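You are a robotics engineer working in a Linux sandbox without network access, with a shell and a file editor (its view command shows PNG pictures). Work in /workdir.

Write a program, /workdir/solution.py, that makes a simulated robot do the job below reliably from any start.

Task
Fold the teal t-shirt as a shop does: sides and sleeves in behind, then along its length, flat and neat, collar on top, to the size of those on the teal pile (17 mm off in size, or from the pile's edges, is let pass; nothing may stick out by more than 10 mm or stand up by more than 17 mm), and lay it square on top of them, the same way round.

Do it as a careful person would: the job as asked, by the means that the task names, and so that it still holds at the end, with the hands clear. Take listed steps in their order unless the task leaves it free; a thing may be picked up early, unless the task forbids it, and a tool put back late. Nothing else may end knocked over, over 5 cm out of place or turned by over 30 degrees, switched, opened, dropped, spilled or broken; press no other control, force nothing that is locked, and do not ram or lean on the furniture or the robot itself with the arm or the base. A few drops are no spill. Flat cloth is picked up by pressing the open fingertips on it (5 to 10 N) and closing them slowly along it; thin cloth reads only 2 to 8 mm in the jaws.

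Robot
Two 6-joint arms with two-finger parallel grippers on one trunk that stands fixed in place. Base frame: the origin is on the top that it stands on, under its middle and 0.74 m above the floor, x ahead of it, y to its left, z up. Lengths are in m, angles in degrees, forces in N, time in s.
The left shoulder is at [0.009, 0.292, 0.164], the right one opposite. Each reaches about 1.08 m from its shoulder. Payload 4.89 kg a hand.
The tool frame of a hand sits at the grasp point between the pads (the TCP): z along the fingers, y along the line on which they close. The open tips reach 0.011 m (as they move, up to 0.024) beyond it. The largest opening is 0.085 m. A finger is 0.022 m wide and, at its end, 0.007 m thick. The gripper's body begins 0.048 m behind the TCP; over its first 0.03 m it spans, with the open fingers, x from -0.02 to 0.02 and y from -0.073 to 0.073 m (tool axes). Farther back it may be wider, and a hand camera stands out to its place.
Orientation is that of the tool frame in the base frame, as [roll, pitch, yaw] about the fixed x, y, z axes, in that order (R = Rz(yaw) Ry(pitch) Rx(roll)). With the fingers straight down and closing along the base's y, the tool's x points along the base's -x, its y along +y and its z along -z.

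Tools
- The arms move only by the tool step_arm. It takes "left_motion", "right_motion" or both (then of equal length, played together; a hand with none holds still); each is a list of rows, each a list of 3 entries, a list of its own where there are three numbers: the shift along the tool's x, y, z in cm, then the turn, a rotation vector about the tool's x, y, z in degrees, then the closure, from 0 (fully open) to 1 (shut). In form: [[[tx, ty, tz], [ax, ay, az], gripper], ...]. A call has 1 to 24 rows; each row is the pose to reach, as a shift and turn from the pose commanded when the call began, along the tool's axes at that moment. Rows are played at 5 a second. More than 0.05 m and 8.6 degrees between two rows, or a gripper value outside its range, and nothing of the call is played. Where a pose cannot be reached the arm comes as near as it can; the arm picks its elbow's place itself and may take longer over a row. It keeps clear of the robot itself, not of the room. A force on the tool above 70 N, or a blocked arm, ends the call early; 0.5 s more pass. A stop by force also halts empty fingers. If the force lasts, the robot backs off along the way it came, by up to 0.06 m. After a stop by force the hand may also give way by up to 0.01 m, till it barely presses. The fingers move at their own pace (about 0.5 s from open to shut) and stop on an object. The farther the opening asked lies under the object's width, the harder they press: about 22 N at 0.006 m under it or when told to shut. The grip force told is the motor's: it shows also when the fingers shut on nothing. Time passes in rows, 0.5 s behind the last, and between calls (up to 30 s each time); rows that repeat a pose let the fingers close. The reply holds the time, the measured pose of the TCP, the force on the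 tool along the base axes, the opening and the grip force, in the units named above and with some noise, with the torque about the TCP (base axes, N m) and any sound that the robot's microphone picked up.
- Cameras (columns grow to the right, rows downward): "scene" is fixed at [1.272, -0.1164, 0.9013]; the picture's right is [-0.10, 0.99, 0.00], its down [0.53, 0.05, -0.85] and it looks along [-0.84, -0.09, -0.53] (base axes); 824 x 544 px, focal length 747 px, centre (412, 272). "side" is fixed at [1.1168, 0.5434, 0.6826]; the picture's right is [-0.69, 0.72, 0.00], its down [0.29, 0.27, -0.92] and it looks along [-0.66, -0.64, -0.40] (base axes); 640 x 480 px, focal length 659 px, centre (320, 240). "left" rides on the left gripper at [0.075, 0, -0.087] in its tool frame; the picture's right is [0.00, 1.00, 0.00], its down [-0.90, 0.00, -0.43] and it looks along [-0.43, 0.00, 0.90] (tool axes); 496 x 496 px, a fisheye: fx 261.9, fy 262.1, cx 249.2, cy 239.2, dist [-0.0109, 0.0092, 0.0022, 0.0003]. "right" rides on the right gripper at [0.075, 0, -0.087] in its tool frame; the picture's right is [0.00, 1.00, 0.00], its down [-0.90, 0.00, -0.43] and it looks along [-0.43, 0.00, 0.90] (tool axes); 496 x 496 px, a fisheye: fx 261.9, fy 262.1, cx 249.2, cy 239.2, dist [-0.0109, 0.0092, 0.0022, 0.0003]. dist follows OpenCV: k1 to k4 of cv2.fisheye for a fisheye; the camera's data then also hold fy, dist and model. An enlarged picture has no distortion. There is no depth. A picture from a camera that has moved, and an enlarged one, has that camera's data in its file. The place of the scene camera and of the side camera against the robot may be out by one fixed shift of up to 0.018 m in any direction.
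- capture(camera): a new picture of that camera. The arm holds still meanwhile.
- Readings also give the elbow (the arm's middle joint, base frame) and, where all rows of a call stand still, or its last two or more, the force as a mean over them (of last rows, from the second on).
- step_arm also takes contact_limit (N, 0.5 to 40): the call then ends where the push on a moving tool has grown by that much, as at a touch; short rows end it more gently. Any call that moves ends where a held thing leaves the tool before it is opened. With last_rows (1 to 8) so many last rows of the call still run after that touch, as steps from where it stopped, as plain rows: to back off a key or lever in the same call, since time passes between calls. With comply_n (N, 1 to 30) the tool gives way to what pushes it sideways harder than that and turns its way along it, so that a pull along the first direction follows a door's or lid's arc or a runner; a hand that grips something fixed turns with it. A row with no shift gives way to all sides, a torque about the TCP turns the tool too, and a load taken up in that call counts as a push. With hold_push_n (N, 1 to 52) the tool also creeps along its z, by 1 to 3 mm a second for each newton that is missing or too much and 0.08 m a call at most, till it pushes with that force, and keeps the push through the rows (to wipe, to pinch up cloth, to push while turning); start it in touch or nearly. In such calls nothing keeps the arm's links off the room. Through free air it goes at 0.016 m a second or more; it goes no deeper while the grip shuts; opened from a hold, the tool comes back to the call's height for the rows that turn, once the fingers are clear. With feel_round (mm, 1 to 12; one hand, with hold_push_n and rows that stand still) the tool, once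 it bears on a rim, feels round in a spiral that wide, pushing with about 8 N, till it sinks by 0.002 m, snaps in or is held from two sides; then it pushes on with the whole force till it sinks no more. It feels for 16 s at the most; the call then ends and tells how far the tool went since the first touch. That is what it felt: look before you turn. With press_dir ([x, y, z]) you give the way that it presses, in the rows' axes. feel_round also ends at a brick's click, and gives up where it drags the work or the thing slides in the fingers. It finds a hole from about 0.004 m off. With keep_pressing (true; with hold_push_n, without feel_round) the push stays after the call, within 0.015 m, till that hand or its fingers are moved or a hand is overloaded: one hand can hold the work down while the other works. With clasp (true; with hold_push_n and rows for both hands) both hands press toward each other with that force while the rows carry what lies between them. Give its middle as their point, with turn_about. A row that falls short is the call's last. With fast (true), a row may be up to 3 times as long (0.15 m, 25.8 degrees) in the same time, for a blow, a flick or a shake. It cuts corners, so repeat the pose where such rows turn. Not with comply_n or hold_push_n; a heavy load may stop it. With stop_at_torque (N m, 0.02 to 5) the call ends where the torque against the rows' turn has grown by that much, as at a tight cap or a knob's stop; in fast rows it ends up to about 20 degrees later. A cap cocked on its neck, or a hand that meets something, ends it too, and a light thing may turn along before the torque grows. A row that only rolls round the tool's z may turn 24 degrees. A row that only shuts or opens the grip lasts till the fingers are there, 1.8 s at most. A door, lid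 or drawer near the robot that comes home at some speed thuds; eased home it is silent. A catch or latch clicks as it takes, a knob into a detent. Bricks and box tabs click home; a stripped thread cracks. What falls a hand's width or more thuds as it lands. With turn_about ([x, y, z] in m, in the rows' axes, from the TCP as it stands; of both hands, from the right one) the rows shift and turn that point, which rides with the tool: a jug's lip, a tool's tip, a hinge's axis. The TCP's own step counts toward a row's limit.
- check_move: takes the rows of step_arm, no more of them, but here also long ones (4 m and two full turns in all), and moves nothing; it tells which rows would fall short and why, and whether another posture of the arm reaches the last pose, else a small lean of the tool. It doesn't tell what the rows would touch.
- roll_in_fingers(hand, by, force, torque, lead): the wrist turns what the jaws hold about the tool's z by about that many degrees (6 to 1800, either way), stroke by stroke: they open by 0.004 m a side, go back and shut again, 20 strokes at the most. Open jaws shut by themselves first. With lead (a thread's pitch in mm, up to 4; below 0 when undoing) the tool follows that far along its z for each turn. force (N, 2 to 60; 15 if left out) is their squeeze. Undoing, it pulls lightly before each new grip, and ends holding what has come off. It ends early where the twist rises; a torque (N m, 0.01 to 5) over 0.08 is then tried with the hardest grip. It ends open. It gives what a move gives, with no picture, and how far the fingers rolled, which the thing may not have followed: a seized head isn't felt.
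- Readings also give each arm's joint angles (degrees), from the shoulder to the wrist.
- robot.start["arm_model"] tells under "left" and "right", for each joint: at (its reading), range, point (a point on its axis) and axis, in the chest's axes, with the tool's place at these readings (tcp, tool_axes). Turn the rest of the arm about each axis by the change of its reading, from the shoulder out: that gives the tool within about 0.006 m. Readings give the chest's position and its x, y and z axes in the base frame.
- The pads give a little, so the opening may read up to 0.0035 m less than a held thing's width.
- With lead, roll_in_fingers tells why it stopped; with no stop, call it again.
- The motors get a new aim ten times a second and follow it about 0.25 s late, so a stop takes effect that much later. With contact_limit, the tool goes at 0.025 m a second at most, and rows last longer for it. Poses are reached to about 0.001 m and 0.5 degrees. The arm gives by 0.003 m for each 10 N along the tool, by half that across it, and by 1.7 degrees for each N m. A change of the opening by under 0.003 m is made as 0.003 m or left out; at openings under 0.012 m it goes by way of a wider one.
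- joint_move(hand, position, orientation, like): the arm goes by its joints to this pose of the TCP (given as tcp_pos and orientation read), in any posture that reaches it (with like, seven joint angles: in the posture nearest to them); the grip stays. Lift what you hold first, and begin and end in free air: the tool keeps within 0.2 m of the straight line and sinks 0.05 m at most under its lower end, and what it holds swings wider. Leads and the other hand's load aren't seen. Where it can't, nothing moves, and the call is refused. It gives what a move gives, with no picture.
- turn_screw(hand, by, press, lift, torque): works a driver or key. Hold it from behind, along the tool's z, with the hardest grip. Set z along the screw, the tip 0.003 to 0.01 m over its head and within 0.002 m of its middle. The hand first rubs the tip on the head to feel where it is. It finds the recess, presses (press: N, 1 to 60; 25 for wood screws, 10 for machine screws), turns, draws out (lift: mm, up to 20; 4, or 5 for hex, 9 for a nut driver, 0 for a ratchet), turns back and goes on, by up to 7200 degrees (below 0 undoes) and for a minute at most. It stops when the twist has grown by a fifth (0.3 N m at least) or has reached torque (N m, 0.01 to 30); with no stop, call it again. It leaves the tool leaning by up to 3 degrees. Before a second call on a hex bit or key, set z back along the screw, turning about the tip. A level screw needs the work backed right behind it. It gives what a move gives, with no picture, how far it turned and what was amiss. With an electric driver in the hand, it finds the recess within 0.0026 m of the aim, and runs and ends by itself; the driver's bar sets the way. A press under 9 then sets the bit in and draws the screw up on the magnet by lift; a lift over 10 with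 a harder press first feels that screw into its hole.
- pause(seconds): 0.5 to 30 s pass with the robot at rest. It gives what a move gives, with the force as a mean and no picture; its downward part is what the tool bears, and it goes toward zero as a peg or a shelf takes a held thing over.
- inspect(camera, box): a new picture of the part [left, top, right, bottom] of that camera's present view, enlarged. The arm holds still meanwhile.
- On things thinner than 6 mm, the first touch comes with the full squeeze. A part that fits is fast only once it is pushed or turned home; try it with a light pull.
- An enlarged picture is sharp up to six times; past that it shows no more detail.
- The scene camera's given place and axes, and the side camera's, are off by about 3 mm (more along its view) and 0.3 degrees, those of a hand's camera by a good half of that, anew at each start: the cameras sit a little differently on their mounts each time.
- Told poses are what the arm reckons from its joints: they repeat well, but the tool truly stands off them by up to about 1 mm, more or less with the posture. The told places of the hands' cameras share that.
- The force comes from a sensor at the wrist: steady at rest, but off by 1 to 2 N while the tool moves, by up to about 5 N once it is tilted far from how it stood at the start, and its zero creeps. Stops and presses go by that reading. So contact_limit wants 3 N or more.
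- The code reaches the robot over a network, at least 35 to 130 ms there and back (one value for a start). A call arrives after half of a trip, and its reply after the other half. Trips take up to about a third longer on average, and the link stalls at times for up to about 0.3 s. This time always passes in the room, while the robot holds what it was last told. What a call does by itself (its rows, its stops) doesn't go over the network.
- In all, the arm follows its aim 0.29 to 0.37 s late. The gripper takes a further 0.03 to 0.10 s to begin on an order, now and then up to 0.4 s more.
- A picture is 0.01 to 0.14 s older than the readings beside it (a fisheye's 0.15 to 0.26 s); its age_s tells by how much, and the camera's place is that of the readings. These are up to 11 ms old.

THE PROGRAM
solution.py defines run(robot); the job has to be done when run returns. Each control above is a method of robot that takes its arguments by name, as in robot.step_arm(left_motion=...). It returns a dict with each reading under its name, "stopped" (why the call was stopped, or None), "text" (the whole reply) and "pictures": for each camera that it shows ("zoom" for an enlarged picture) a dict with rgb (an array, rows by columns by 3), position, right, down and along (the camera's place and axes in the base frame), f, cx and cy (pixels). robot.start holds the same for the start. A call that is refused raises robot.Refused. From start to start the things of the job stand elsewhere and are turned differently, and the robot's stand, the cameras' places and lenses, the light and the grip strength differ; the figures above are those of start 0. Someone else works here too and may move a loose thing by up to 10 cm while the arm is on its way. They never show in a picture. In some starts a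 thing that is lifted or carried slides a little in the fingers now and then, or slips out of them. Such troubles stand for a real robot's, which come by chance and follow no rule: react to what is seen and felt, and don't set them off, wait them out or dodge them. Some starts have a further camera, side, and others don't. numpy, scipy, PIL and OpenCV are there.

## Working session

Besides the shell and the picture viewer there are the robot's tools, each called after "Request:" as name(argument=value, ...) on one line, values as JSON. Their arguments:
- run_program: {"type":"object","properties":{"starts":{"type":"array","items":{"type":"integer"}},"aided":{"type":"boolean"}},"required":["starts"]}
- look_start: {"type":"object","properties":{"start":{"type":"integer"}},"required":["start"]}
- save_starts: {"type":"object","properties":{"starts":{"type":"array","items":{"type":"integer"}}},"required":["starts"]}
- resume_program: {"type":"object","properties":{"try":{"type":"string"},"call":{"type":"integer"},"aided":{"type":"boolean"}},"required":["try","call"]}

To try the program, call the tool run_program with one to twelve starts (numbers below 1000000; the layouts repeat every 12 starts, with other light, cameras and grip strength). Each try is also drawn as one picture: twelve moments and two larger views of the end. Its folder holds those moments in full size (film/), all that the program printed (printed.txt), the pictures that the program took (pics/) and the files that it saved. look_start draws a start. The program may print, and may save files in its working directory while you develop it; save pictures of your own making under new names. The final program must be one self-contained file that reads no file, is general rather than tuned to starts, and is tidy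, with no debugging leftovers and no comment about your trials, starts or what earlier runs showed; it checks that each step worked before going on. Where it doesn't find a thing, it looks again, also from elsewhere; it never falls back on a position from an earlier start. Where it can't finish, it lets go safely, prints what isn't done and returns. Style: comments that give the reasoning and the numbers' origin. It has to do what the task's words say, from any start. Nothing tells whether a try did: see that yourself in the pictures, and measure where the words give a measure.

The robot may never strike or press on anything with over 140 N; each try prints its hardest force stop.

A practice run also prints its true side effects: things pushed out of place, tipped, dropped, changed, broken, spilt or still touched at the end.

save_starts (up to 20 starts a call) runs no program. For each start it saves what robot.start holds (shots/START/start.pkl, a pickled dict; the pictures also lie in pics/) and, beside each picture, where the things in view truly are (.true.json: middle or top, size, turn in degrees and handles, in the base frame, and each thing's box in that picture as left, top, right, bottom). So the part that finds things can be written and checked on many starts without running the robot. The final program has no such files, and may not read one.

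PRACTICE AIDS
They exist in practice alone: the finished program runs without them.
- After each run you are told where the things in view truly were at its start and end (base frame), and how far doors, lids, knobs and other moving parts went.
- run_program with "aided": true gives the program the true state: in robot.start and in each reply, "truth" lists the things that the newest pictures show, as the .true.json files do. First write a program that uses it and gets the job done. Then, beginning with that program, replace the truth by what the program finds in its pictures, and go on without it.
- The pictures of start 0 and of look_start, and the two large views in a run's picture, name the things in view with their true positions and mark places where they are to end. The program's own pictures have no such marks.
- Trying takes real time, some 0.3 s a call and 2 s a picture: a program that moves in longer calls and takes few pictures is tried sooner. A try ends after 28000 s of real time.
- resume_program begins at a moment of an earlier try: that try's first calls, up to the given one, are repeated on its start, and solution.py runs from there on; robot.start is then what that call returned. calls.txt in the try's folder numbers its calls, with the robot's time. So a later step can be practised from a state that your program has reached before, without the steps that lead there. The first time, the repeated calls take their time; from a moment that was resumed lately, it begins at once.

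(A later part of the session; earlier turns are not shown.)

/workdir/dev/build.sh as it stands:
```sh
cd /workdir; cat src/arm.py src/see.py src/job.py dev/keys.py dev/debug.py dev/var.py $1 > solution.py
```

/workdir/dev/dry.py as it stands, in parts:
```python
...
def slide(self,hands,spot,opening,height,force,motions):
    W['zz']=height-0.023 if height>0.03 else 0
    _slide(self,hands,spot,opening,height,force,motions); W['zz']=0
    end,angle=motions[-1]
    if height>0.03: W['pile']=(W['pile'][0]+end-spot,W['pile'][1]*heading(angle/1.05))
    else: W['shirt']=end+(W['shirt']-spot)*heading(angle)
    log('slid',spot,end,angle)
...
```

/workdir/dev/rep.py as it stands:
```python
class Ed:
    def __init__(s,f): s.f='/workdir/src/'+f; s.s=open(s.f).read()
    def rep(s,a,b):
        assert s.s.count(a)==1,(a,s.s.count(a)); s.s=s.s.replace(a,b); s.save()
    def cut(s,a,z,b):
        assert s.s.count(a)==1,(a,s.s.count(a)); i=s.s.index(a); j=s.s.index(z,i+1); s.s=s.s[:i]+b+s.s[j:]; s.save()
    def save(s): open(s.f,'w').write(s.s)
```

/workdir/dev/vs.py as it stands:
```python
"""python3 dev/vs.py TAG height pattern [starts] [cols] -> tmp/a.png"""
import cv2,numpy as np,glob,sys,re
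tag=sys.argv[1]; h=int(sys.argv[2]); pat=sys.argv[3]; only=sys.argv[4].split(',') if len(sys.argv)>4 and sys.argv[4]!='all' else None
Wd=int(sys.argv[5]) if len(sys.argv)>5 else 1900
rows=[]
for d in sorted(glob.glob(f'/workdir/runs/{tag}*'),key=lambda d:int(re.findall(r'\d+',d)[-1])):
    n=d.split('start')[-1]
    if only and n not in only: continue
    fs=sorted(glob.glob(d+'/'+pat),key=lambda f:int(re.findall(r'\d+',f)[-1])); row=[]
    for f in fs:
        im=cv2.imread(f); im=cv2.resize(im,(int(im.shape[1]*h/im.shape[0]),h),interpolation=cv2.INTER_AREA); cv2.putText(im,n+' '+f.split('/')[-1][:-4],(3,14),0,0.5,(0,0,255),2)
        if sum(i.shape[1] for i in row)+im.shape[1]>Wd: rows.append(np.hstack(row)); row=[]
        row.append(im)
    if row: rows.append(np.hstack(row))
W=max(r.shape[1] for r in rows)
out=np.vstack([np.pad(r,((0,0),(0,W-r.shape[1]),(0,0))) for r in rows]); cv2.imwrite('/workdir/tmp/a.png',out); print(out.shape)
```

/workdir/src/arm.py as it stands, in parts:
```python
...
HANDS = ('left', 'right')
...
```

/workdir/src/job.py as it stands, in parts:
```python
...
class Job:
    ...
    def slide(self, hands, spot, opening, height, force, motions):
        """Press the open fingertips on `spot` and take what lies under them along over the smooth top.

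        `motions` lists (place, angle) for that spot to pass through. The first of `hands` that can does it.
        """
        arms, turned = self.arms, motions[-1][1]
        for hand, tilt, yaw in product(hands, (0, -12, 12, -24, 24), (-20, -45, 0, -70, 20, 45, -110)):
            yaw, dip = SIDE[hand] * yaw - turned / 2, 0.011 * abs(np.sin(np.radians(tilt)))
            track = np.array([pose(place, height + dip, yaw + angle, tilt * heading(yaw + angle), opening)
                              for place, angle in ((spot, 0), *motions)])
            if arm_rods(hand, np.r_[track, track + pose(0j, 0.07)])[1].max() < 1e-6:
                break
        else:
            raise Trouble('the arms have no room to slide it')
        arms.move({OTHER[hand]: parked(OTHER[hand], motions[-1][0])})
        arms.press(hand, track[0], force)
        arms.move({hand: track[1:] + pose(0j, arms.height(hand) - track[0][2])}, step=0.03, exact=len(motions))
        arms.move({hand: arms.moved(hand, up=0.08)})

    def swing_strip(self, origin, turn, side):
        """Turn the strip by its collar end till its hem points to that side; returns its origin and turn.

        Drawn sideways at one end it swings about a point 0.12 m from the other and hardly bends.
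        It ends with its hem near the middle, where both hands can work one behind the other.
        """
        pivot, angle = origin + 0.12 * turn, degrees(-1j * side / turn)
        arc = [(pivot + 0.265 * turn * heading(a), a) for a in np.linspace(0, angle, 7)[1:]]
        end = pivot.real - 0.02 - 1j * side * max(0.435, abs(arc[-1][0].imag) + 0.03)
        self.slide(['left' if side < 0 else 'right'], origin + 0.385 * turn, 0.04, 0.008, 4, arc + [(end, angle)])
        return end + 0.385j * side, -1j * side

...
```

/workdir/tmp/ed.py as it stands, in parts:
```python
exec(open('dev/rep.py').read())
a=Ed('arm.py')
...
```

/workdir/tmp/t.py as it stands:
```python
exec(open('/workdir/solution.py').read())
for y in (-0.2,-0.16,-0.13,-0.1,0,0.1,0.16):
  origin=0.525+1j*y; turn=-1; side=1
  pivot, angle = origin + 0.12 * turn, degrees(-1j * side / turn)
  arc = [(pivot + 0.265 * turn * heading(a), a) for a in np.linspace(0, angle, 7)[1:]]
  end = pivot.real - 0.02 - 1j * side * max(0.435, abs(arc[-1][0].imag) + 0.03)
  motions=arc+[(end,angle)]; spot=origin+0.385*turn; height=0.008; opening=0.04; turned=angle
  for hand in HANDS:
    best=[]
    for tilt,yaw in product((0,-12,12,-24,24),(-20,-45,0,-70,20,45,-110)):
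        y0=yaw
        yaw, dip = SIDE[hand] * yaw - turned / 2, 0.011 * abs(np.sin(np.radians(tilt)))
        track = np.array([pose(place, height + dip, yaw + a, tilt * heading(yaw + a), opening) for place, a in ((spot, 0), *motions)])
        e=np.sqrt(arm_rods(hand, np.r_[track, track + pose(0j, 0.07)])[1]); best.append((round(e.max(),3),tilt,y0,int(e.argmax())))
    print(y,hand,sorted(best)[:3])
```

```bash
cd /workdir && python3 - <<'EOF'
exec(open('dev/rep.py').read()); j=Ed('job.py')
j.rep("self.slide(['left' if side < 0 else 'right'], origin","self.slide(HANDS[::-int(side)], origin")
EOF
sh dev/build.sh; python3 dev/dry.py 9 | grep -E "STRAIN|TROUBLE|slid|END|=="; python3 dev/dry.py 0 | grep -E "STRAIN|TROUBLE|slid|END|=="
```

```text
STRAIN 0.219 ((0.204 -0.329 0.004 40.0 -9.121 -7.657 0.040) (0.420 -0.805 0.300 0.000 0.000 0.000 0.040))
TROUBLE the arms have no clear way
STRAIN 0.219 ((0.204 -0.329 0.004 40.0 -9.121 -7.657 0.040) (0.420 -0.805 0.300 0.000 0.000 0.000 0.040))
TROUBLE the arms have no clear way
STRAIN 0.219 ((0.204 -0.329 0.004 40.0 -9.121 -7.657 0.040) (0.420 -0.805 0.300 0.000 0.000 0.000 0.040))
TROUBLE the arms have no clear way
END the arms have no clear way 379.8
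== 9 sim 380 cpu 4.9
slid 0.140+0.090j 0.385+0.435j -90.0
slid 0.380-0.281j 0.385-0.114j 94.6
slid 0.386-0.114j 0.380-0.281j -94.7
END None 216.0
== 0 sim 216 cpu 3.3
```

```bash
cd /workdir && python3 - <<'EOF'
exec(open('dev/rep.py').read()); j=Ed('job.py')
j.rep("self.slide(HANDS[::-int(side)], origin","self.slide(['left' if side < 0 else 'right'], origin")
j.rep("(0, -12, 12, -24, 24), (-20, -45, 0, -70, 20, 45, -110))","(0, -12, 12, -24, 24, -34, 34, -44, 44), (-20, -45, 0, -70, 20, 45, -110))")
EOF
sed -i 's/product((0,-12,12,-24,24)/product((0,-12,12,-24,24,-34,34,-44,44)/' tmp/t.py
sh dev/build.sh; python3 tmp/t.py 2>&1 | grep right | head -3;  python3 dev/dry.py 9 | grep -E "STRAIN|TROUBLE|slid|END|=="
```

```text
-0.2 right [(np.float64(0.0), -44, -45, 0), (np.float64(0.0), -34, -45, 0), (np.float64(0.014), -44, -20, 1)]
-0.16 right [(np.float64(0.0), -44, -45, 0), (np.float64(0.0), -44, -20, 0), (np.float64(0.0), -34, -45, 0)]
-0.13 right [(np.float64(0.0), -44, -70, 0), (np.float64(0.0), -44, -45, 0), (np.float64(0.0), -44, -20, 0)]
slid 0.140-0.160j 0.385-0.455j 90.0
slid 0.214+0.226j 0.386+0.094j 77.8
STRAIN 0.004 ((0.317 -0.094 0.006 0.002 12.0 0.000 0.000) (0.453 -0.094 0.005 180.0 -6.000 -0.000 0.000))
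slid 0.385+0.095j 0.214+0.226j -77.8
END None 220.2
== 9 sim 220 cpu 4.0
```

Request:
run_program(starts=[0,1,2,3,4,5,6,7,8,9,10,11], aided=true)

```text
start 0: the program ran to its end; ended at 296 s after 160 calls; force stops 0; side effects: none; picture: runs/032_start0/film.png
truly, at the start (base frame, m): teal t-shirt middle [0.191, -0.082, 0.032], its own corners (two of the hem, then the upper outer ends) [[0.268, -0.042, 0.002], [0.2, -0.083, 0.002], [0.115, -0.002, 0.001], [0.268, -0.136, 0.001]], the middle of its top edge [0.097, -0.083, 0.002], 21% lying open; folded teal t-shirt middle [0.38, -0.281, 0.031], turned 90.0 degrees; folded teal t-shirt middle [0.37, -0.284, 0.01], turned 87.0 degrees
truly, at the end (base frame, m): teal t-shirt middle [0.403, -0.279, 0.054], its own corners (two of the hem, then the upper outer ends) [[0.311, -0.313, 0.057], [0.331, -0.272, 0.05], [0.39, -0.28, 0.055], [0.404, -0.236, 0.055]], the middle of its top edge [0.27, -0.299, 0.055], 29% lying open; folded teal t-shirt middle [0.385, -0.287, 0.031], turned 88.0 degrees; folded teal t-shirt middle [0.376, -0.283, 0.01], turned 86.0 degrees

start 1: the program ran to its end; ended at 349 s after 200 calls; force stops 0; side effects: shirt pile was pushed out of place; picture: runs/032_start1/film.png
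truly, at the start (base frame, m): teal t-shirt middle [0.229, -0.058, 0.032], its own corners (two of the hem, then the upper outer ends) [[0.301, -0.009, 0.002], [0.238, -0.058, 0.002], [0.144, 0.012, 0.001], [0.312, -0.102, 0.001]], the middle of its top edge [0.136, -0.07, 0.002], 20% lying open; folded teal t-shirt middle [0.381, -0.301, 0.031], turned 95.0 degrees; folded teal t-shirt middle [0.369, -0.308, 0.01], turned 92.0 degrees
truly, at the end (base frame, m): teal t-shirt middle [0.438, -0.091, 0.06], its own corners (two of the hem, then the upper outer ends) [[0.495, -0.184, 0.06], [0.448, -0.184, 0.054], [0.498, -0.093, 0.066], [0.446, -0.083, 0.059]], the middle of its top edge [0.383, -0.157, 0.068], 24% lying open; folded teal t-shirt middle [0.448, -0.119, 0.031], turned -171.0 degrees; folded teal t-shirt middle [0.452, -0.13, 0.01], turned -172.0 degrees
The shirt is not folded and laid on the pile: the shirt does not lie face up on the pile.

start 2: the program ran to its end; ended at 319 s after 188 calls; force stops 0; side effects: shirt pile was pushed out of place; picture: runs/032_start2/film.png
truly, at the start (base frame, m): teal t-shirt middle [0.245, -0.008, 0.032], its own corners (two of the hem, then the upper outer ends) [[0.332, -0.01, 0.002], [0.253, -0.013, 0.002], [0.217, 0.098, 0.001], [0.287, -0.092, 0.001]], the middle of its top edge [0.163, 0.037, 0.002], 21% lying open; folded teal t-shirt middle [0.304, -0.369, 0.031], turned 90.0 degrees; folded teal t-shirt middle [0.294, -0.372, 0.01], turned 88.0 degrees
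truly, at the end (base frame, m): teal t-shirt middle [0.421, -0.106, 0.058], its own corners (two of the hem, then the upper outer ends) [[0.477, -0.19, 0.053], [0.432, -0.197, 0.054], [0.473, -0.095, 0.051], [0.382, -0.144, 0.054]], the middle of its top edge [0.384, -0.189, 0.072], 24% lying open; folded teal t-shirt middle [0.435, -0.124, 0.031], turned -169.0 degrees; folded teal t-shirt middle [0.447, -0.135, 0.01], turned -172.0 degrees
The shirt is not folded and laid on the pile: the shirt does not lie face up on the pile.

start 3: the program ran to its end; ended at 261 s after 151 calls; force stops 0; side effects: shirt pile was pushed out of place; picture: runs/032_start3/film.png
truly, at the start (base frame, m): teal t-shirt middle [0.238, -0.172, 0.032], its own corners (two of the hem, then the upper outer ends) [[0.325, -0.182, 0.002], [0.245, -0.178, 0.002], [0.221, -0.063, 0.001], [0.272, -0.259, 0.001]], the middle of its top edge [0.16, -0.119, 0.002], 21% lying open; folded teal t-shirt middle [0.363, -0.465, 0.031], turned 88.0 degrees; folded teal t-shirt middle [0.353, -0.466, 0.01], turned 85.0 degrees
truly, at the end (base frame, m): teal t-shirt middle [0.414, -0.102, 0.06], its own corners (two of the hem, then the upper outer ends) [[0.481, -0.182, 0.054], [0.429, -0.189, 0.055], [0.476, -0.114, 0.051], [0.398, -0.129, 0.063]], the middle of its top edge [0.386, -0.195, 0.073], 25% lying open; folded teal t-shirt middle [0.436, -0.126, 0.031], turned -169.0 degrees; folded teal t-shirt middle [0.448, -0.137, 0.01], turned -172.0 degrees
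The shirt is not folded and laid on the pile: the shirt does not lie face up on the pile.

start 4: the program ran to its end; ended at 350 s after 200 calls; force stops 0; side effects: none; picture: runs/032_start4/film.png
truly, at the start (base frame, m): teal t-shirt middle [0.284, 0.384, 0.032], its own corners (two of the hem, then the upper outer ends) [[0.202, 0.357, 0.002], [0.276, 0.386, 0.002], [0.346, 0.292, 0.001], [0.218, 0.449, 0.001]], the middle of its top edge [0.377, 0.368, 0.002], 20% lying open; folded teal t-shirt middle [0.252, 0.621, 0.031], turned -94.0 degrees; folded teal t-shirt middle [0.262, 0.62, 0.01], turned -96.0 degrees
truly, at the end (base frame, m): teal t-shirt middle [0.251, 0.622, 0.053], its own corners (two of the hem, then the upper outer ends) [[0.324, 0.636, 0.052], [0.32, 0.583, 0.051], [0.273, 0.564, 0.05], [0.267, 0.637, 0.053]], the middle of its top edge [0.379, 0.605, 0.029], 31% lying open; folded teal t-shirt middle [0.256, 0.626, 0.031], turned -98.0 degrees; folded teal t-shirt middle [0.28, 0.635, 0.01], turned -103.0 degrees

start 5: the program ran to its end; ended at 268 s after 159 calls; force stops 0; side effects: shirt pile tipped; shirt pile tipped; shirt pile on the floor; shirt pile on the floor; shirt pile was pushed out of place; shirt pile was pushed out of place; picture: runs/032_start5/film.png
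truly, at the start (base frame, m): teal t-shirt middle [0.15, -0.22, 0.032], its own corners (two of the hem, then the upper outer ends) [[0.235, -0.235, 0.002], [0.156, -0.226, 0.002], [0.139, -0.11, 0.001], [0.178, -0.309, 0.001]], the middle of its top edge [0.075, -0.163, 0.002], 21% lying open; folded teal t-shirt middle [0.315, -0.534, 0.031], turned 83.0 degrees; folded teal t-shirt middle [0.305, -0.53, 0.01], turned 80.0 degrees
truly, at the end (base frame, m): teal t-shirt middle [0.412, 0.268, 0.007], its own corners (two of the hem, then the upper outer ends) [[0.51, 0.055, 0.018], [0.448, 0.05, 0.016], [0.435, 0.386, 0.013], [0.339, 0.348, 0.009]], the middle of its top edge [0.363, 0.461, 0.002], 51% lying open
The shirt is not folded and laid on the pile: the pile is not to be seen.

start 6: the program ran to its end; ended at 266 s after 165 calls; force stops 0; side effects: shirt pile was pushed out of place; picture: runs/032_start6/film.png
truly, at the start (base frame, m): teal t-shirt middle [0.19, -0.072, 0.032], its own corners (two of the hem, then the upper outer ends) [[0.272, -0.044, 0.002], [0.198, -0.075, 0.001], [0.126, 0.018, 0.001], [0.257, -0.136, 0.001]], the middle of its top edge [0.097, -0.059, 0.002], 20% lying open; folded teal t-shirt middle [0.277, -0.248, 0.031], turned 119.0 degrees; folded teal t-shirt middle [0.271, -0.252, 0.01], turned 116.0 degrees
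truly, at the end (base frame, m): teal t-shirt middle [0.398, -0.23, 0.042], its own corners (two of the hem, then the upper outer ends) [[0.427, -0.329, 0.035], [0.347, -0.301, 0.019], [0.409, -0.228, 0.047], [0.358, -0.233, 0.029]], the middle of its top edge [0.361, -0.316, 0.002], 27% lying open; folded teal t-shirt middle [0.472, -0.191, 0.031], turned -177.0 degrees; folded teal t-shirt middle [0.478, -0.202, -0.017], turned -180.0 degrees
The shirt is not folded and laid on the pile: the shirt does not lie face up on the pile.

start 7: the program ran to its end; ended at 486 s after 282 calls; force stops 0; side effects: shirt is still touched; picture: runs/032_start7/film.png
truly, at the start (base frame, m): teal t-shirt middle [0.311, 0.309, 0.032], its own corners (two of the hem, then the upper outer ends) [[0.224, 0.303, 0.002], [0.303, 0.314, 0.002], [0.349, 0.206, 0.001], [0.261, 0.389, 0.001]], the middle of its top edge [0.397, 0.273, 0.002], 20% lying open; folded teal t-shirt middle [0.264, 0.654, 0.031], turned -84.0 degrees; folded teal t-shirt middle [0.276, 0.663, 0.01], turned -87.0 degrees
truly, at the end (base frame, m): teal t-shirt middle [0.347, 0.244, 0.123], its own corners (two of the hem, then the upper outer ends) [[0.358, 0.271, 0.404], [0.369, 0.385, 0.119], [0.377, 0.04, 0.012], [0.357, 0.347, 0.073]], the middle of its top edge [0.325, 0.198, 0.002], 20% lying open
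The shirt is not folded and laid on the pile: stopped in row 3 (right hand): the held thing left the tool; the commanded pose is now the measured one.

start 8: the program ran to its end; ended at 277 s after 156 calls; force stops 0; side effects: none; picture: runs/032_start8/film.png
truly, at the start (base frame, m): teal t-shirt middle [0.225, -0.084, 0.032], its own corners (two of the hem, then the upper outer ends) [[0.309, -0.065, 0.002], [0.233, -0.087, 0.002], [0.172, 0.013, 0.001], [0.285, -0.155, 0.001]], the middle of its top edge [0.134, -0.059, 0.002], 21% lying open; folded teal t-shirt middle [0.377, -0.329, 0.031], turned 82.0 degrees; folded teal t-shirt middle [0.367, -0.325, 0.01], turned 80.0 degrees
truly, at the end (base frame, m): teal t-shirt middle [0.382, -0.33, 0.054], its own corners (two of the hem, then the upper outer ends) [[0.3, -0.346, 0.051], [0.315, -0.301, 0.051], [0.376, -0.319, 0.05], [0.368, -0.336, 0.052]], the middle of its top edge [0.248, -0.323, 0.045], 30% lying open; folded teal t-shirt middle [0.37, -0.339, 0.031], turned 81.0 degrees; folded teal t-shirt middle [0.361, -0.33, 0.01], turned 79.0 degrees

start 9: the program ran to its end; ended at 266 s after 149 calls; force stops 0; side effects: none; picture: runs/032_start9/film.png
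truly, at the start (base frame, m): teal t-shirt middle [0.232, 0.043, 0.032], its own corners (two of the hem, then the upper outer ends) [[0.149, 0.018, 0.002], [0.223, 0.047, 0.002], [0.292, -0.049, 0.001], [0.166, 0.109, 0.001]], the middle of its top edge [0.324, 0.027, 0.002], 21% lying open; folded teal t-shirt middle [0.214, 0.226, 0.031], turned -74.0 degrees
truly, at the end (base frame, m): teal t-shirt middle [0.212, 0.249, 0.054], its own corners (two of the hem, then the upper outer ends) [[0.276, 0.282, 0.057], [0.29, 0.234, 0.051], [0.236, 0.258, 0.047], [0.229, 0.239, 0.055]], the middle of its top edge [0.331, 0.265, 0.043], 29% lying open; folded teal t-shirt middle [0.227, 0.245, 0.031], turned -81.0 degrees; folded teal t-shirt middle [0.238, 0.256, 0.01], turned -84.0 degrees

start 10: the program ran to its end; ended at 373 s after 212 calls; force stops 0; side effects: shirt pile was pushed out of place; picture: runs/032_start10/film.png
truly, at the start (base frame, m): teal t-shirt middle [0.296, -0.044, 0.032], its own corners (two of the hem, then the upper outer ends) [[0.382, -0.032, 0.002], [0.304, -0.047, 0.002], [0.251, 0.057, 0.001], [0.35, -0.12, 0.001]], the middle of its top edge [0.207, -0.012, 0.002], 21% lying open; folded teal t-shirt middle [0.284, -0.27, 0.031], turned 107.0 degrees; folded teal t-shirt middle [0.275, -0.282, 0.01], turned 104.0 degrees
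truly, at the end (base frame, m): teal t-shirt middle [0.423, -0.035, 0.028], its own corners (two of the hem, then the upper outer ends) [[0.488, -0.211, 0.06], [0.454, -0.249, 0.051], [0.439, 0.063, 0.023], [0.384, 0.036, 0.011]], the middle of its top edge [0.368, 0.145, 0.002], 46% lying open; folded teal t-shirt middle [0.478, -0.114, 0.031], turned -163.0 degrees; folded teal t-shirt middle [0.489, -0.123, 0.01], turned -166.0 degrees
The shirt is not folded and laid on the pile: the hem half does not lie right on the pile.

start 11: the program ran to its end; ended at 306 s after 171 calls; force stops 0; side effects: none; picture: runs/032_start11/film.png
truly, at the start (base frame, m): teal t-shirt middle [0.242, -0.009, 0.032], its own corners (two of the hem, then the upper outer ends) [[0.327, -0.03, 0.002], [0.248, -0.016, 0.002], [0.238, 0.101, 0.001], [0.265, -0.1, 0.001]], the middle of its top edge [0.171, 0.052, 0.002], 20% lying open; folded teal t-shirt middle [0.38, -0.338, 0.031], turned 80.0 degrees; folded teal t-shirt middle [0.37, -0.336, 0.01], turned 77.0 degrees
truly, at the end (base frame, m): teal t-shirt middle [0.394, -0.345, 0.054], its own corners (two of the hem, then the upper outer ends) [[0.302, -0.356, 0.052], [0.329, -0.301, 0.051], [0.408, -0.368, 0.048], [0.391, -0.344, 0.054]], the middle of its top edge [0.266, -0.321, 0.043], 30% lying open; folded teal t-shirt middle [0.375, -0.341, 0.031], turned 76.0 degrees; folded teal t-shirt middle [0.366, -0.337, 0.01], turned 74.0 degrees
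```

```bash
cd /workdir; cp -r src old/src_032; for s in 0 1 2 3 5; do echo == $s; grep -v '  step' runs/032_start$s/log.txt | grep -vE '^(V |span|TRUTH|pinched|taut)' | cut -c1-250; done
```

```text
== 0
bearings (0.382-0.282j -1.000-0.004j) 0.560 0.181-0.104j 0.090
lie 0.121 -3.384 False False ((0.000 0.000) (0.000 0.000) (0.000 0.000)) 0.215
diagonal None (0.565 0.605 0.711 0.926) True
diagonal right (0.479 0.793 0.483 0.784) False
lie 0.877 2.476 True False ((0.863 0.872) (0.998 0.999) (0.893 0.913)) 1.075
length 0.432 0.518+0.107j
side 0.863 0.998
EDGES side 0.518+0.107j -176.9 sides -76/174 -75/173 -72/172 -68/171 -64/170 -60/170 -57/210 -53/240 -50/240 -46/171 ends 1/39 0/376 7/430 9/427 9/436
EDGES refit 0.502+0.094j -171.9 sides -89/162 -90/157 -90/153 -89/149 -89/144 -88/141 -88/177 -89/202 -89/204 -86/115 ends -25/399 -22/410 -9/412 -3/416 0/395
side 0.865 1.000
EDGES side 0.502+0.094j -171.9 sides -90/80 -92/82 -92/83 -91/85 -92/86 -94/85 -95/81 -99/76 -100/78 -97/81 ends -28/400 -24/404 -12/411 -6/405 -6/384
EDGES refit 0.506+0.097j -173.3 sides -88/83 -89/85 -88/87 -86/90 -86/92 -86/92 -87/89 -89/84 -90/88 -87/92 ends -21/401 -18/412 -8/412 -3/417 -3/391
strip 0.809 0.020 0.446 0.184
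pile 0.382-0.292j 178.9 (((0.379 -0.291 0.031) 178.0) ((0.370 -0.287 0.010) 177.0))
EDGES strip 0.430+0.054j 101.5 sides -88/84 -88/86 -88/86 -87/89 -87/92 -88/93 -90/93 -94/91 -97/91 -96/95 ends -27/407 -24/412 -13/420 -8/416 -7/403
fit 0.698 0.888 0.025
pile 0.383-0.291j 178.9 (((0.379 -0.291 0.031) 178.0) ((0.370 -0.287 0.010) 177.0))
pile 0.473-0.112j -77.4 (((0.469 -0.114 0.031) -78.0) ((0.476 -0.125 0.010) -80.0))
EDGES strip 0.430+0.053j 101.5 sides -88/84 -88/86 -88/86 -87/90 -86/92 -88/93 -90/93 -94/91 -97/91 -96/94 ends -27/407 -24/412 -13/419 -8/416 -7/403
fit 0.703 0.889 0.025
pile 0.473-0.112j -77.4 (((0.470 -0.114 0.031) -78.0) ((0.476 -0.126 0.010) -80.0))
EDGES foot 0.455-0.182j 100.1 sides -95/89 -93/90 -93/95 -90/100 -85/94 ends 199/393 197/406 195/404 193/407 192/388
beyond 0.236 0.939 -0.235-0.020j -2.472
EDGES placed 0.446-0.002j -78.0 sides -102/83 -98/84 -97/87 -97/90 -92/92 ends 8/217 4/219 -3/226 -2/219 -1/209
FINAL top 0.089 corners (0.072+0.096j -0.111+0.073j -0.093-0.101j 0.100-0.088j) own (0.073+0.031j 0.054-0.014j -0.005-0.008j -0.016-0.053j) pile moved 0.002-0.004j
packet 0.004+0.001j 6.223 over (0.002 0.010) larger (0.003 0.004)
pile 0.473-0.112j -77.4 (((0.470 -0.114 0.031) -78.0) ((0.476 -0.126 0.010) -80.0))
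EDGES placed 0.500-0.291j 178.0 sides -109/79 -106/83 -103/85 -102/88 -96/89 ends 5/216 1/219 -3/225 -2/219 12/195
FINAL top 0.088 corners (-0.111+0.074j -0.094-0.100j 0.099-0.089j 0.100+0.073j) own (0.074+0.029j 0.055-0.013j -0.005-0.008j -0.016-0.052j) pile moved -0.003-0.004j
packet 0.004+0.001j 6.223 over (0.004 0.015) larger (0.005 0.014)
pile 0.387-0.285j 176.7 (((0.386 -0.287 0.031) 178.0) ((0.376 -0.283 0.010) 176.0))
EDGES placed 0.499-0.291j 178.0 sides -108/78 -107/83 -106/86 -104/88 -97/89 ends 4/214 0/220 -1/225 -3/216 11/193
FINAL top 0.079 corners (-0.114+0.074j -0.099-0.103j 0.097-0.092j 0.103+0.071j) own (0.073+0.029j 0.054-0.013j -0.005-0.007j -0.017-0.052j) pile moved 0.002+0.002j
packet 0.004+0.001j 6.223 over (0.004 0.014) larger (0.008 0.014)
pile 0.387-0.284j 176.5 (((0.385 -0.287 0.031) 178.0) ((0.376 -0.283 0.010) 176.0))
END None 294.9
== 1
bearings (0.378-0.303j -0.995-0.096j) 0.554 0.214-0.076j 0.060
lie 0.146 137.4 False False ((0.000 0.000) (0.000 0.000) (0.631 0.292)) 0.213
diagonal None (0.643 0.671 0.901 0.973) True
diagonal right (0.484 0.959 0.485 0.713) False
lie 0.920 1.609 True False ((0.872 0.647) (0.999 1.000) (0.951 0.823)) 1.020
diagonal left (0.816 0.499 0.774 0.522) False
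lie 0.878 2.016 True False ((0.863 0.847) (1.000 0.991) (0.979 0.993)) 1.067
length 0.434 0.521+0.072j
side 0.863 1.000
EDGES side 0.521+0.072j -177.4 sides -90/158 -90/155 -91/152 -92/153 -92/153 -92/153 -90/198 -88/233 -85/232 -86/163 ends -4/419 -1/429 1/418 1/436 2/420
EDGES refit 0.511+0.075j -176.8 sides -87/161 -88/157 -89/155 -90/154 -91/154 -90/154 -89/203 -88/236 -86/222 -86/148 ends -13/410 -11/418 -7/409 -5/427 -5/411
side 0.843 0.992
EDGES side 0.511+0.075j -176.8 sides -113/59 -117/57 -121/55 -126/51 -131/49 -134/46 -136/42 -140/39 -137/36 -139/34 ends -18/407 -15/407 -9/423 -8/218
EDGES refit 0.514+0.101j 178.8 sides -85/86 -86/87 -87/88 -89/88 -89/89 -91/88 -90/88 -89/88 -89/89 -85/89 ends -11/411 -9/423 -6/412 -10/427 -11/415
strip 0.753 0.020 0.439 0.181
pile 0.378-0.321j -178.1 (((0.376 -0.319 0.031) 181.0) ((0.367 -0.316 0.010) 180.0))
EDGES strip 0.421+0.051j 97.9 sides -87/87 -87/88 -88/89 -88/89 -89/89 -90/89 -89/88 -90/88 -90/89 -86/89 ends -9/411 -9/424 -6/413 -9/431 -11/418
fit 0.757 0.921 0.022
pile 0.378-0.319j -178.1 (((0.376 -0.319 0.031) 181.0) ((0.367 -0.316 0.010) 180.0))
pile 0.450-0.114j -79.8 (((0.448 -0.116 0.031) -81.0) ((0.452 -0.127 0.010) -82.0))
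EDGES strip 0.420+0.051j 97.9 sides -87/87 -87/88 -88/89 -89/89 -89/89 -90/89 -89/88 -90/88 -90/89 -86/89 ends -9/411 -9/424 -5/413 -9/431 -11/418
fit 0.761 0.921 0.023
pile 0.450-0.114j -79.8 (((0.449 -0.118 0.031) -81.0) ((0.452 -0.129 0.010) -82.0))
EDGES foot 0.455-0.181j 97.5 sides -96/87 -94/86 -93/87 -86/87 -84/89 ends 200/397 199/411 197/398 194/413 193/399
beyond 0.235 0.996 -0.233+0.008j -2.670
EDGES placed 0.430-0.006j -81.0 sides -96/89 -93/93 -87/92 -82/92 -80/90 ends 16/196 13/209 5/201 -3/211 -6/194
FINAL top 0.110 corners (0.074+0.096j -0.122+0.083j -0.090-0.096j 0.096-0.071j) own (0.072+0.036j 0.064-0.010j -0.018+0.053j -0.036+0.004j) pile moved 0.004-0.003j
EDGES placed 0.430-0.006j -81.0 sides -96/88 -93/93 -88/92 -82/92 -81/90 ends 16/196 13/211 5/202 -2/212 -5/196
FINAL top 0.110 corners (0.074+0.096j -0.122+0.083j -0.090-0.096j 0.096-0.071j) own (0.072+0.036j 0.064-0.010j -0.018+0.053j -0.036+0.004j) pile moved 0.004-0.003j
EDGES placed 0.430-0.006j -81.0 sides -96/85 -92/92 -86/91 -84/91 -83/89 ends 16/207 14/222 6/214 -1/220 2/201
FINAL top 0.110 corners (0.074+0.096j -0.122+0.083j -0.090-0.096j 0.096-0.071j) own (0.072+0.036j 0.064-0.010j -0.018+0.053j -0.036+0.004j) pile moved 0.004-0.003j
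EDGES placed 0.430-0.006j -81.0 sides -97/86 -99/90 -97/89 -86/89 -84/87 ends 11/202 6/205 5/195 -2/205 -5/189
FINAL top 0.110 corners (0.074+0.096j -0.122+0.083j -0.090-0.096j 0.096-0.071j) own (0.072+0.036j 0.064-0.010j -0.018+0.053j -0.036+0.004j) pile moved 0.004-0.003j
TROUBLE the shirt does not lie face up on the pile
END the shirt does not lie face up on the pile 348.9
== 2
bearings (0.302-0.373j -1.000-0.014j) 0.558 0.235-0.019j 0.010
lie 0.147 106.9 False False ((0.000 0.000) (0.000 0.000) (0.634 0.000)) 0.217
diagonal None (0.716 0.623 0.999 0.979) True
diagonal left (0.936 0.510 0.781 0.540) False
lie 0.749 5.787 True False ((0.550 0.804) (0.999 0.998) (0.000 0.000)) 0.897
diagonal right (0.471 0.761 0.485 0.776) False
lie 0.917 -1.478 True False ((0.838 0.844) (1.000 0.999) (0.964 0.981)) 1.046
length 0.424 0.510-0.002j
side 0.838 1.000
EDGES side 0.510-0.002j 178.6 sides -82/165 -83/162 -86/161 -87/161 -86/160 -85/159 -84/203 -84/232 -83/181 -82/123 ends -13/410 -13/420 -3/408 0/423 2/405
EDGES refit 0.506-0.007j 178.2 sides -87/159 -88/156 -90/156 -92/156 -90/156 -89/154 -89/210 -88/223 -87/170 -85/113 ends -17/407 -15/417 -6/405 -3/419 -1/399
side 0.837 0.998
EDGES side 0.506-0.007j 178.2 sides -104/64 -105/65 -107/67 -108/68 -109/67 -110/67 -109/66 -109/64 -105/57 -103/58 ends -20/406 -18/405 -13/402 -15/405
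EDGES refit 0.515+0.012j 177.9 sides -85/84 -86/85 -86/87 -88/88 -88/88 -88/88 -87/88 -89/87 -85/82 -81/82 ends -11/409 -10/420 -4/409 -4/423 -8/410
strip 0.768 0.016 0.436 0.178
pile 0.305-0.374j -179.1 (((0.304 -0.369 0.031) 180.0) ((0.294 -0.372 0.010) 178.0))
EDGES strip 0.416+0.044j 96.4 sides -86/85 -86/86 -87/87 -87/87 -87/88 -88/88 -86/89 -88/88 -86/86 -84/81 ends -12/412 -11/424 -5/414 -4/432 -7/406
fit 0.755 0.918 0.021
pile 0.304-0.372j -179.2 (((0.304 -0.369 0.031) 180.0) ((0.294 -0.372 0.010) 178.0))
pile 0.437-0.124j -78.6 (((0.435 -0.122 0.031) -79.0) ((0.447 -0.133 0.010) -82.0))
EDGES strip 0.416+0.047j 96.4 sides -86/84 -86/86 -86/87 -87/87 -87/88 -88/88 -86/89 -88/88 -86/86 -84/81 ends -12/410 -12/423 -6/413 -4/430 -8/406
fit 0.752 0.925 0.020
pile 0.437-0.124j -78.6 (((0.435 -0.123 0.031) -79.0) ((0.447 -0.134 0.010) -82.0))
EDGES foot 0.441-0.190j 99.8 sides -93/87 -88/87 -88/88 -85/83 -84/78 ends 198/397 197/410 196/399 195/415 194/393
beyond 0.236 0.974 -0.234-0.000j -1.592
EDGES placed 0.413-0.012j -79.0 sides -88/83 -91/86 -91/86 -86/87 -82/86 ends 20/213 14/217 7/205 2/215 1/200
FINAL top 0.098 corners (0.077+0.092j -0.112+0.084j -0.091-0.088j 0.108-0.069j) own (0.073+0.029j 0.071-0.017j -0.021+0.043j 0.010-0.056j) pile moved -0.001-0.002j
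EDGES placed 0.413-0.012j -79.0 sides -85/83 -91/86 -91/86 -86/87 -82/86 ends 20/214 14/217 8/206 2/217 1/201
FINAL top 0.098 corners (0.077+0.092j -0.112+0.084j -0.091-0.088j 0.108-0.069j) own (0.073+0.029j 0.071-0.017j -0.021+0.043j 0.010-0.056j) pile moved -0.001-0.002j
EDGES placed 0.413-0.012j -79.0 sides -92/81 -91/84 -91/84 -87/85 -83/85 ends 17/216 13/226 9/220 3/228 2/210
FINAL top 0.098 corners (0.077+0.092j -0.112+0.084j -0.091-0.088j 0.108-0.069j) own (0.073+0.029j 0.071-0.017j -0.021+0.043j 0.010-0.056j) pile moved -0.001-0.002j
EDGES placed 0.413-0.012j -79.0 sides -85/83 -93/85 -93/85 -87/86 -82/86 ends 12/217 5/217 4/194 0/204 0/189
FINAL top 0.098 corners (0.077+0.092j -0.112+0.084j -0.091-0.088j 0.108-0.069j) own (0.073+0.029j 0.071-0.017j -0.021+0.043j 0.010-0.056j) pile moved -0.001-0.002j
TROUBLE the shirt does not lie face up on the pile
END the shirt does not lie face up on the pile 318.4
== 3
bearings (0.362-0.465j -1.000+0.025j) 0.560 0.235-0.184j 0.000
lie 0.152 98.5 False False ((0.000 0.000) (0.000 0.000) (0.628 0.000)) 0.215
diagonal None (0.693 0.658 0.994 0.986) True
diagonal left (0.947 0.489 0.752 0.493) False
lie 0.955 1.088 True False ((0.909 0.916) (0.999 0.994) (0.950 0.961)) 1.042
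length 0.426 0.516+0.006j
side 0.909 0.999
EDGES side 0.516+0.006j -178.8 sides -73/167 -78/164 -83/161 -85/161 -85/159 -85/155 -85/200 -85/235 -84/202 -83/143 ends 38/411 -8/425 -3/413 0/425 1/410
EDGES refit 0.511-0.005j 179.7 sides -83/156 -88/155 -91/154 -92/153 -91/152 -91/150 -88/202 -88/232 -86/185 -84/130 ends -11/409 -9/422 -9/409 -6/419 -5/403
side 0.923 0.995
EDGES side 0.511-0.005j 179.7 sides -108/63 -112/63 -114/64 -117/62 -116/60 -116/59 -118/57 -119/57 -118/57 -117/54 ends -16/416 -13/406 -12/408 -11/401
EDGES refit 0.517+0.017j 178.2 sides -84/86 -87/87 -90/89 -91/88 -90/87 -88/87 -88/86 -89/88 -87/89 -84/87 ends -9/410 -7/423 -9/410 -7/420 -7/405
strip 0.800 0.016 0.434 0.182
pile 0.364-0.467j 178.2 (((0.363 -0.465 0.031) 178.0) ((0.353 -0.466 0.010) 175.0))
EDGES strip 0.414+0.046j 96.1 sides -87/87 -89/89 -90/90 -91/90 -89/89 -86/88 -86/87 -87/88 -88/88 -86/85 ends -10/412 -8/425 -9/414 -8/423 -8/409
fit 0.765 0.938 0.017
pile 0.364-0.465j 178.3 (((0.363 -0.465 0.031) 178.0) ((0.353 -0.466 0.010) 175.0))
pile 0.437-0.117j -80.1 (((0.436 -0.119 0.031) -81.0) ((0.447 -0.130 0.010) -83.0))
EDGES strip 0.413+0.047j 96.1 sides -87/87 -89/89 -90/90 -91/90 -89/89 -86/88 -86/87 -87/88 -88/88 -86/85 ends -10/412 -8/425 -9/414 -8/423 -8/409
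fit 0.764 0.937 0.018
pile 0.437-0.117j -80.1 (((0.436 -0.124 0.031) -80.0) ((0.448 -0.135 0.010) -83.0))
EDGES foot 0.452-0.182j 99.8 sides -86/87 -86/88 -87/88 -86/88 -86/85 ends 197/397 197/411 197/400 197/411 197/394
beyond 0.231 0.997 -0.234+0.003j -0.081
EDGES placed 0.414-0.014j -79.0 sides -88/81 -88/88 -104/89 -89/90 -84/88 ends 1/212 1/211 1/201 -8/212 1/197
FINAL top 0.112 corners (0.067+0.091j -0.111+0.077j -0.110-0.088j 0.101-0.078j) own (0.064+0.033j 0.061-0.019j -0.004+0.042j -0.004-0.038j) pile moved 0.008-0.003j
EDGES placed 0.414-0.014j -79.0 sides -88/81 -88/88 -105/89 -89/90 -84/88 ends 2/213 1/210 1/202 -8/212 1/196
FINAL top 0.112 corners (0.067+0.091j -0.111+0.077j -0.110-0.088j 0.101-0.078j) own (0.064+0.033j 0.061-0.019j -0.004+0.042j -0.004-0.038j) pile moved 0.008-0.003j
EDGES placed 0.414-0.014j -79.0 sides -89/80 -88/87 -106/88 -90/88 -86/87 ends 6/213 1/222 0/215 -14/223 9/206
FINAL top 0.112 corners (0.067+0.091j -0.111+0.077j -0.110-0.088j 0.101-0.078j) own (0.064+0.033j 0.061-0.019j -0.004+0.042j -0.004-0.038j) pile moved 0.008-0.003j
EDGES placed 0.414-0.014j -79.0 sides -89/81 -89/88 -102/89 -91/89 -85/88 ends 2/217 3/215 2/196 -3/207 5/192
FINAL top 0.112 corners (0.067+0.091j -0.111+0.077j -0.110-0.088j 0.101-0.078j) own (0.064+0.033j 0.061-0.019j -0.004+0.042j -0.004-0.038j) pile moved 0.008-0.003j
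TROUBLE the shirt does not lie face up on the pile
END the shirt does not lie face up on the pile 261.0
== 5
bearings (0.316-0.533j -0.993+0.114j) 0.510 0.149-0.207j 0.000
lie 0.162 96.4 False False ((0.000 0.000) (0.000 0.000) (0.630 0.000)) 0.221
diagonal None (0.588 0.633 0.843 0.920) True
diagonal right (0.493 0.910 0.486 0.743) False
lie 0.840 3.347 True False ((0.864 0.690) (0.999 0.997) (0.958 0.671)) 1.023
diagonal left (0.822 0.481 0.804 0.501) False
lie 0.959 0.824 True False ((0.871 0.861) (0.993 0.930) (0.962 0.986)) 1.055
length 0.430 0.522+0.010j
side 0.871 0.993
EDGES side 0.522+0.010j -177.6 sides -89/161 -92/161 -93/160 -93/158 -92/159 -94/157 -92/199 -92/227 -91/228 -92/152 ends -13/413 -6/422 7/416 9/431 12/416
EDGES refit 0.510+0.012j -177.6 sides -87/165 -90/163 -90/162 -90/162 -90/162 -90/160 -89/210 -88/239 -87/206 -87/133 ends -24/399 -18/410 -4/404 -2/418 0/404
side 0.861 0.929
EDGES side 0.510+0.012j -177.6 sides -112/57 -116/58 -118/58 -120/56 -121/55 -123/53 -125/51 -127/50 -125/48 -122/47 ends -29/402 -26/398 -22/407 -27/396
EDGES refit 0.516+0.039j -179.7 sides -83/85 -87/87 -87/88 -88/88 -88/88 -88/87 -88/87 -89/87 -86/87 -85/86 ends -18/400 -18/410 -5/405 -14/419 -18/406
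strip 0.805 0.022 0.444 0.179
pile 0.318-0.536j 173.0 (((0.315 -0.534 0.031) 173.0) ((0.305 -0.530 0.010) 170.0))
EDGES strip 0.461+0.063j 104.2 sides -79/85 -85/87 -90/88 -91/88 -89/89 -88/88 -88/87 -88/87 -86/87 -85/86 ends 13/397 -27/410 -21/405 -21/421 -25/407
fit 0.765 0.880 0.023
pile 0.318-0.535j 173.0 (((0.315 -0.534 0.031) 173.0) ((0.305 -0.530 0.010) 170.0))
TROUBLE the pile is not to be seen
END the pile is not to be seen 267.6
```

```bash
cd /workdir && python3 dev/vs.py 032 300 's[0-9]*.jpg' all 1900
```

```text
(3300, 854, 3)
```

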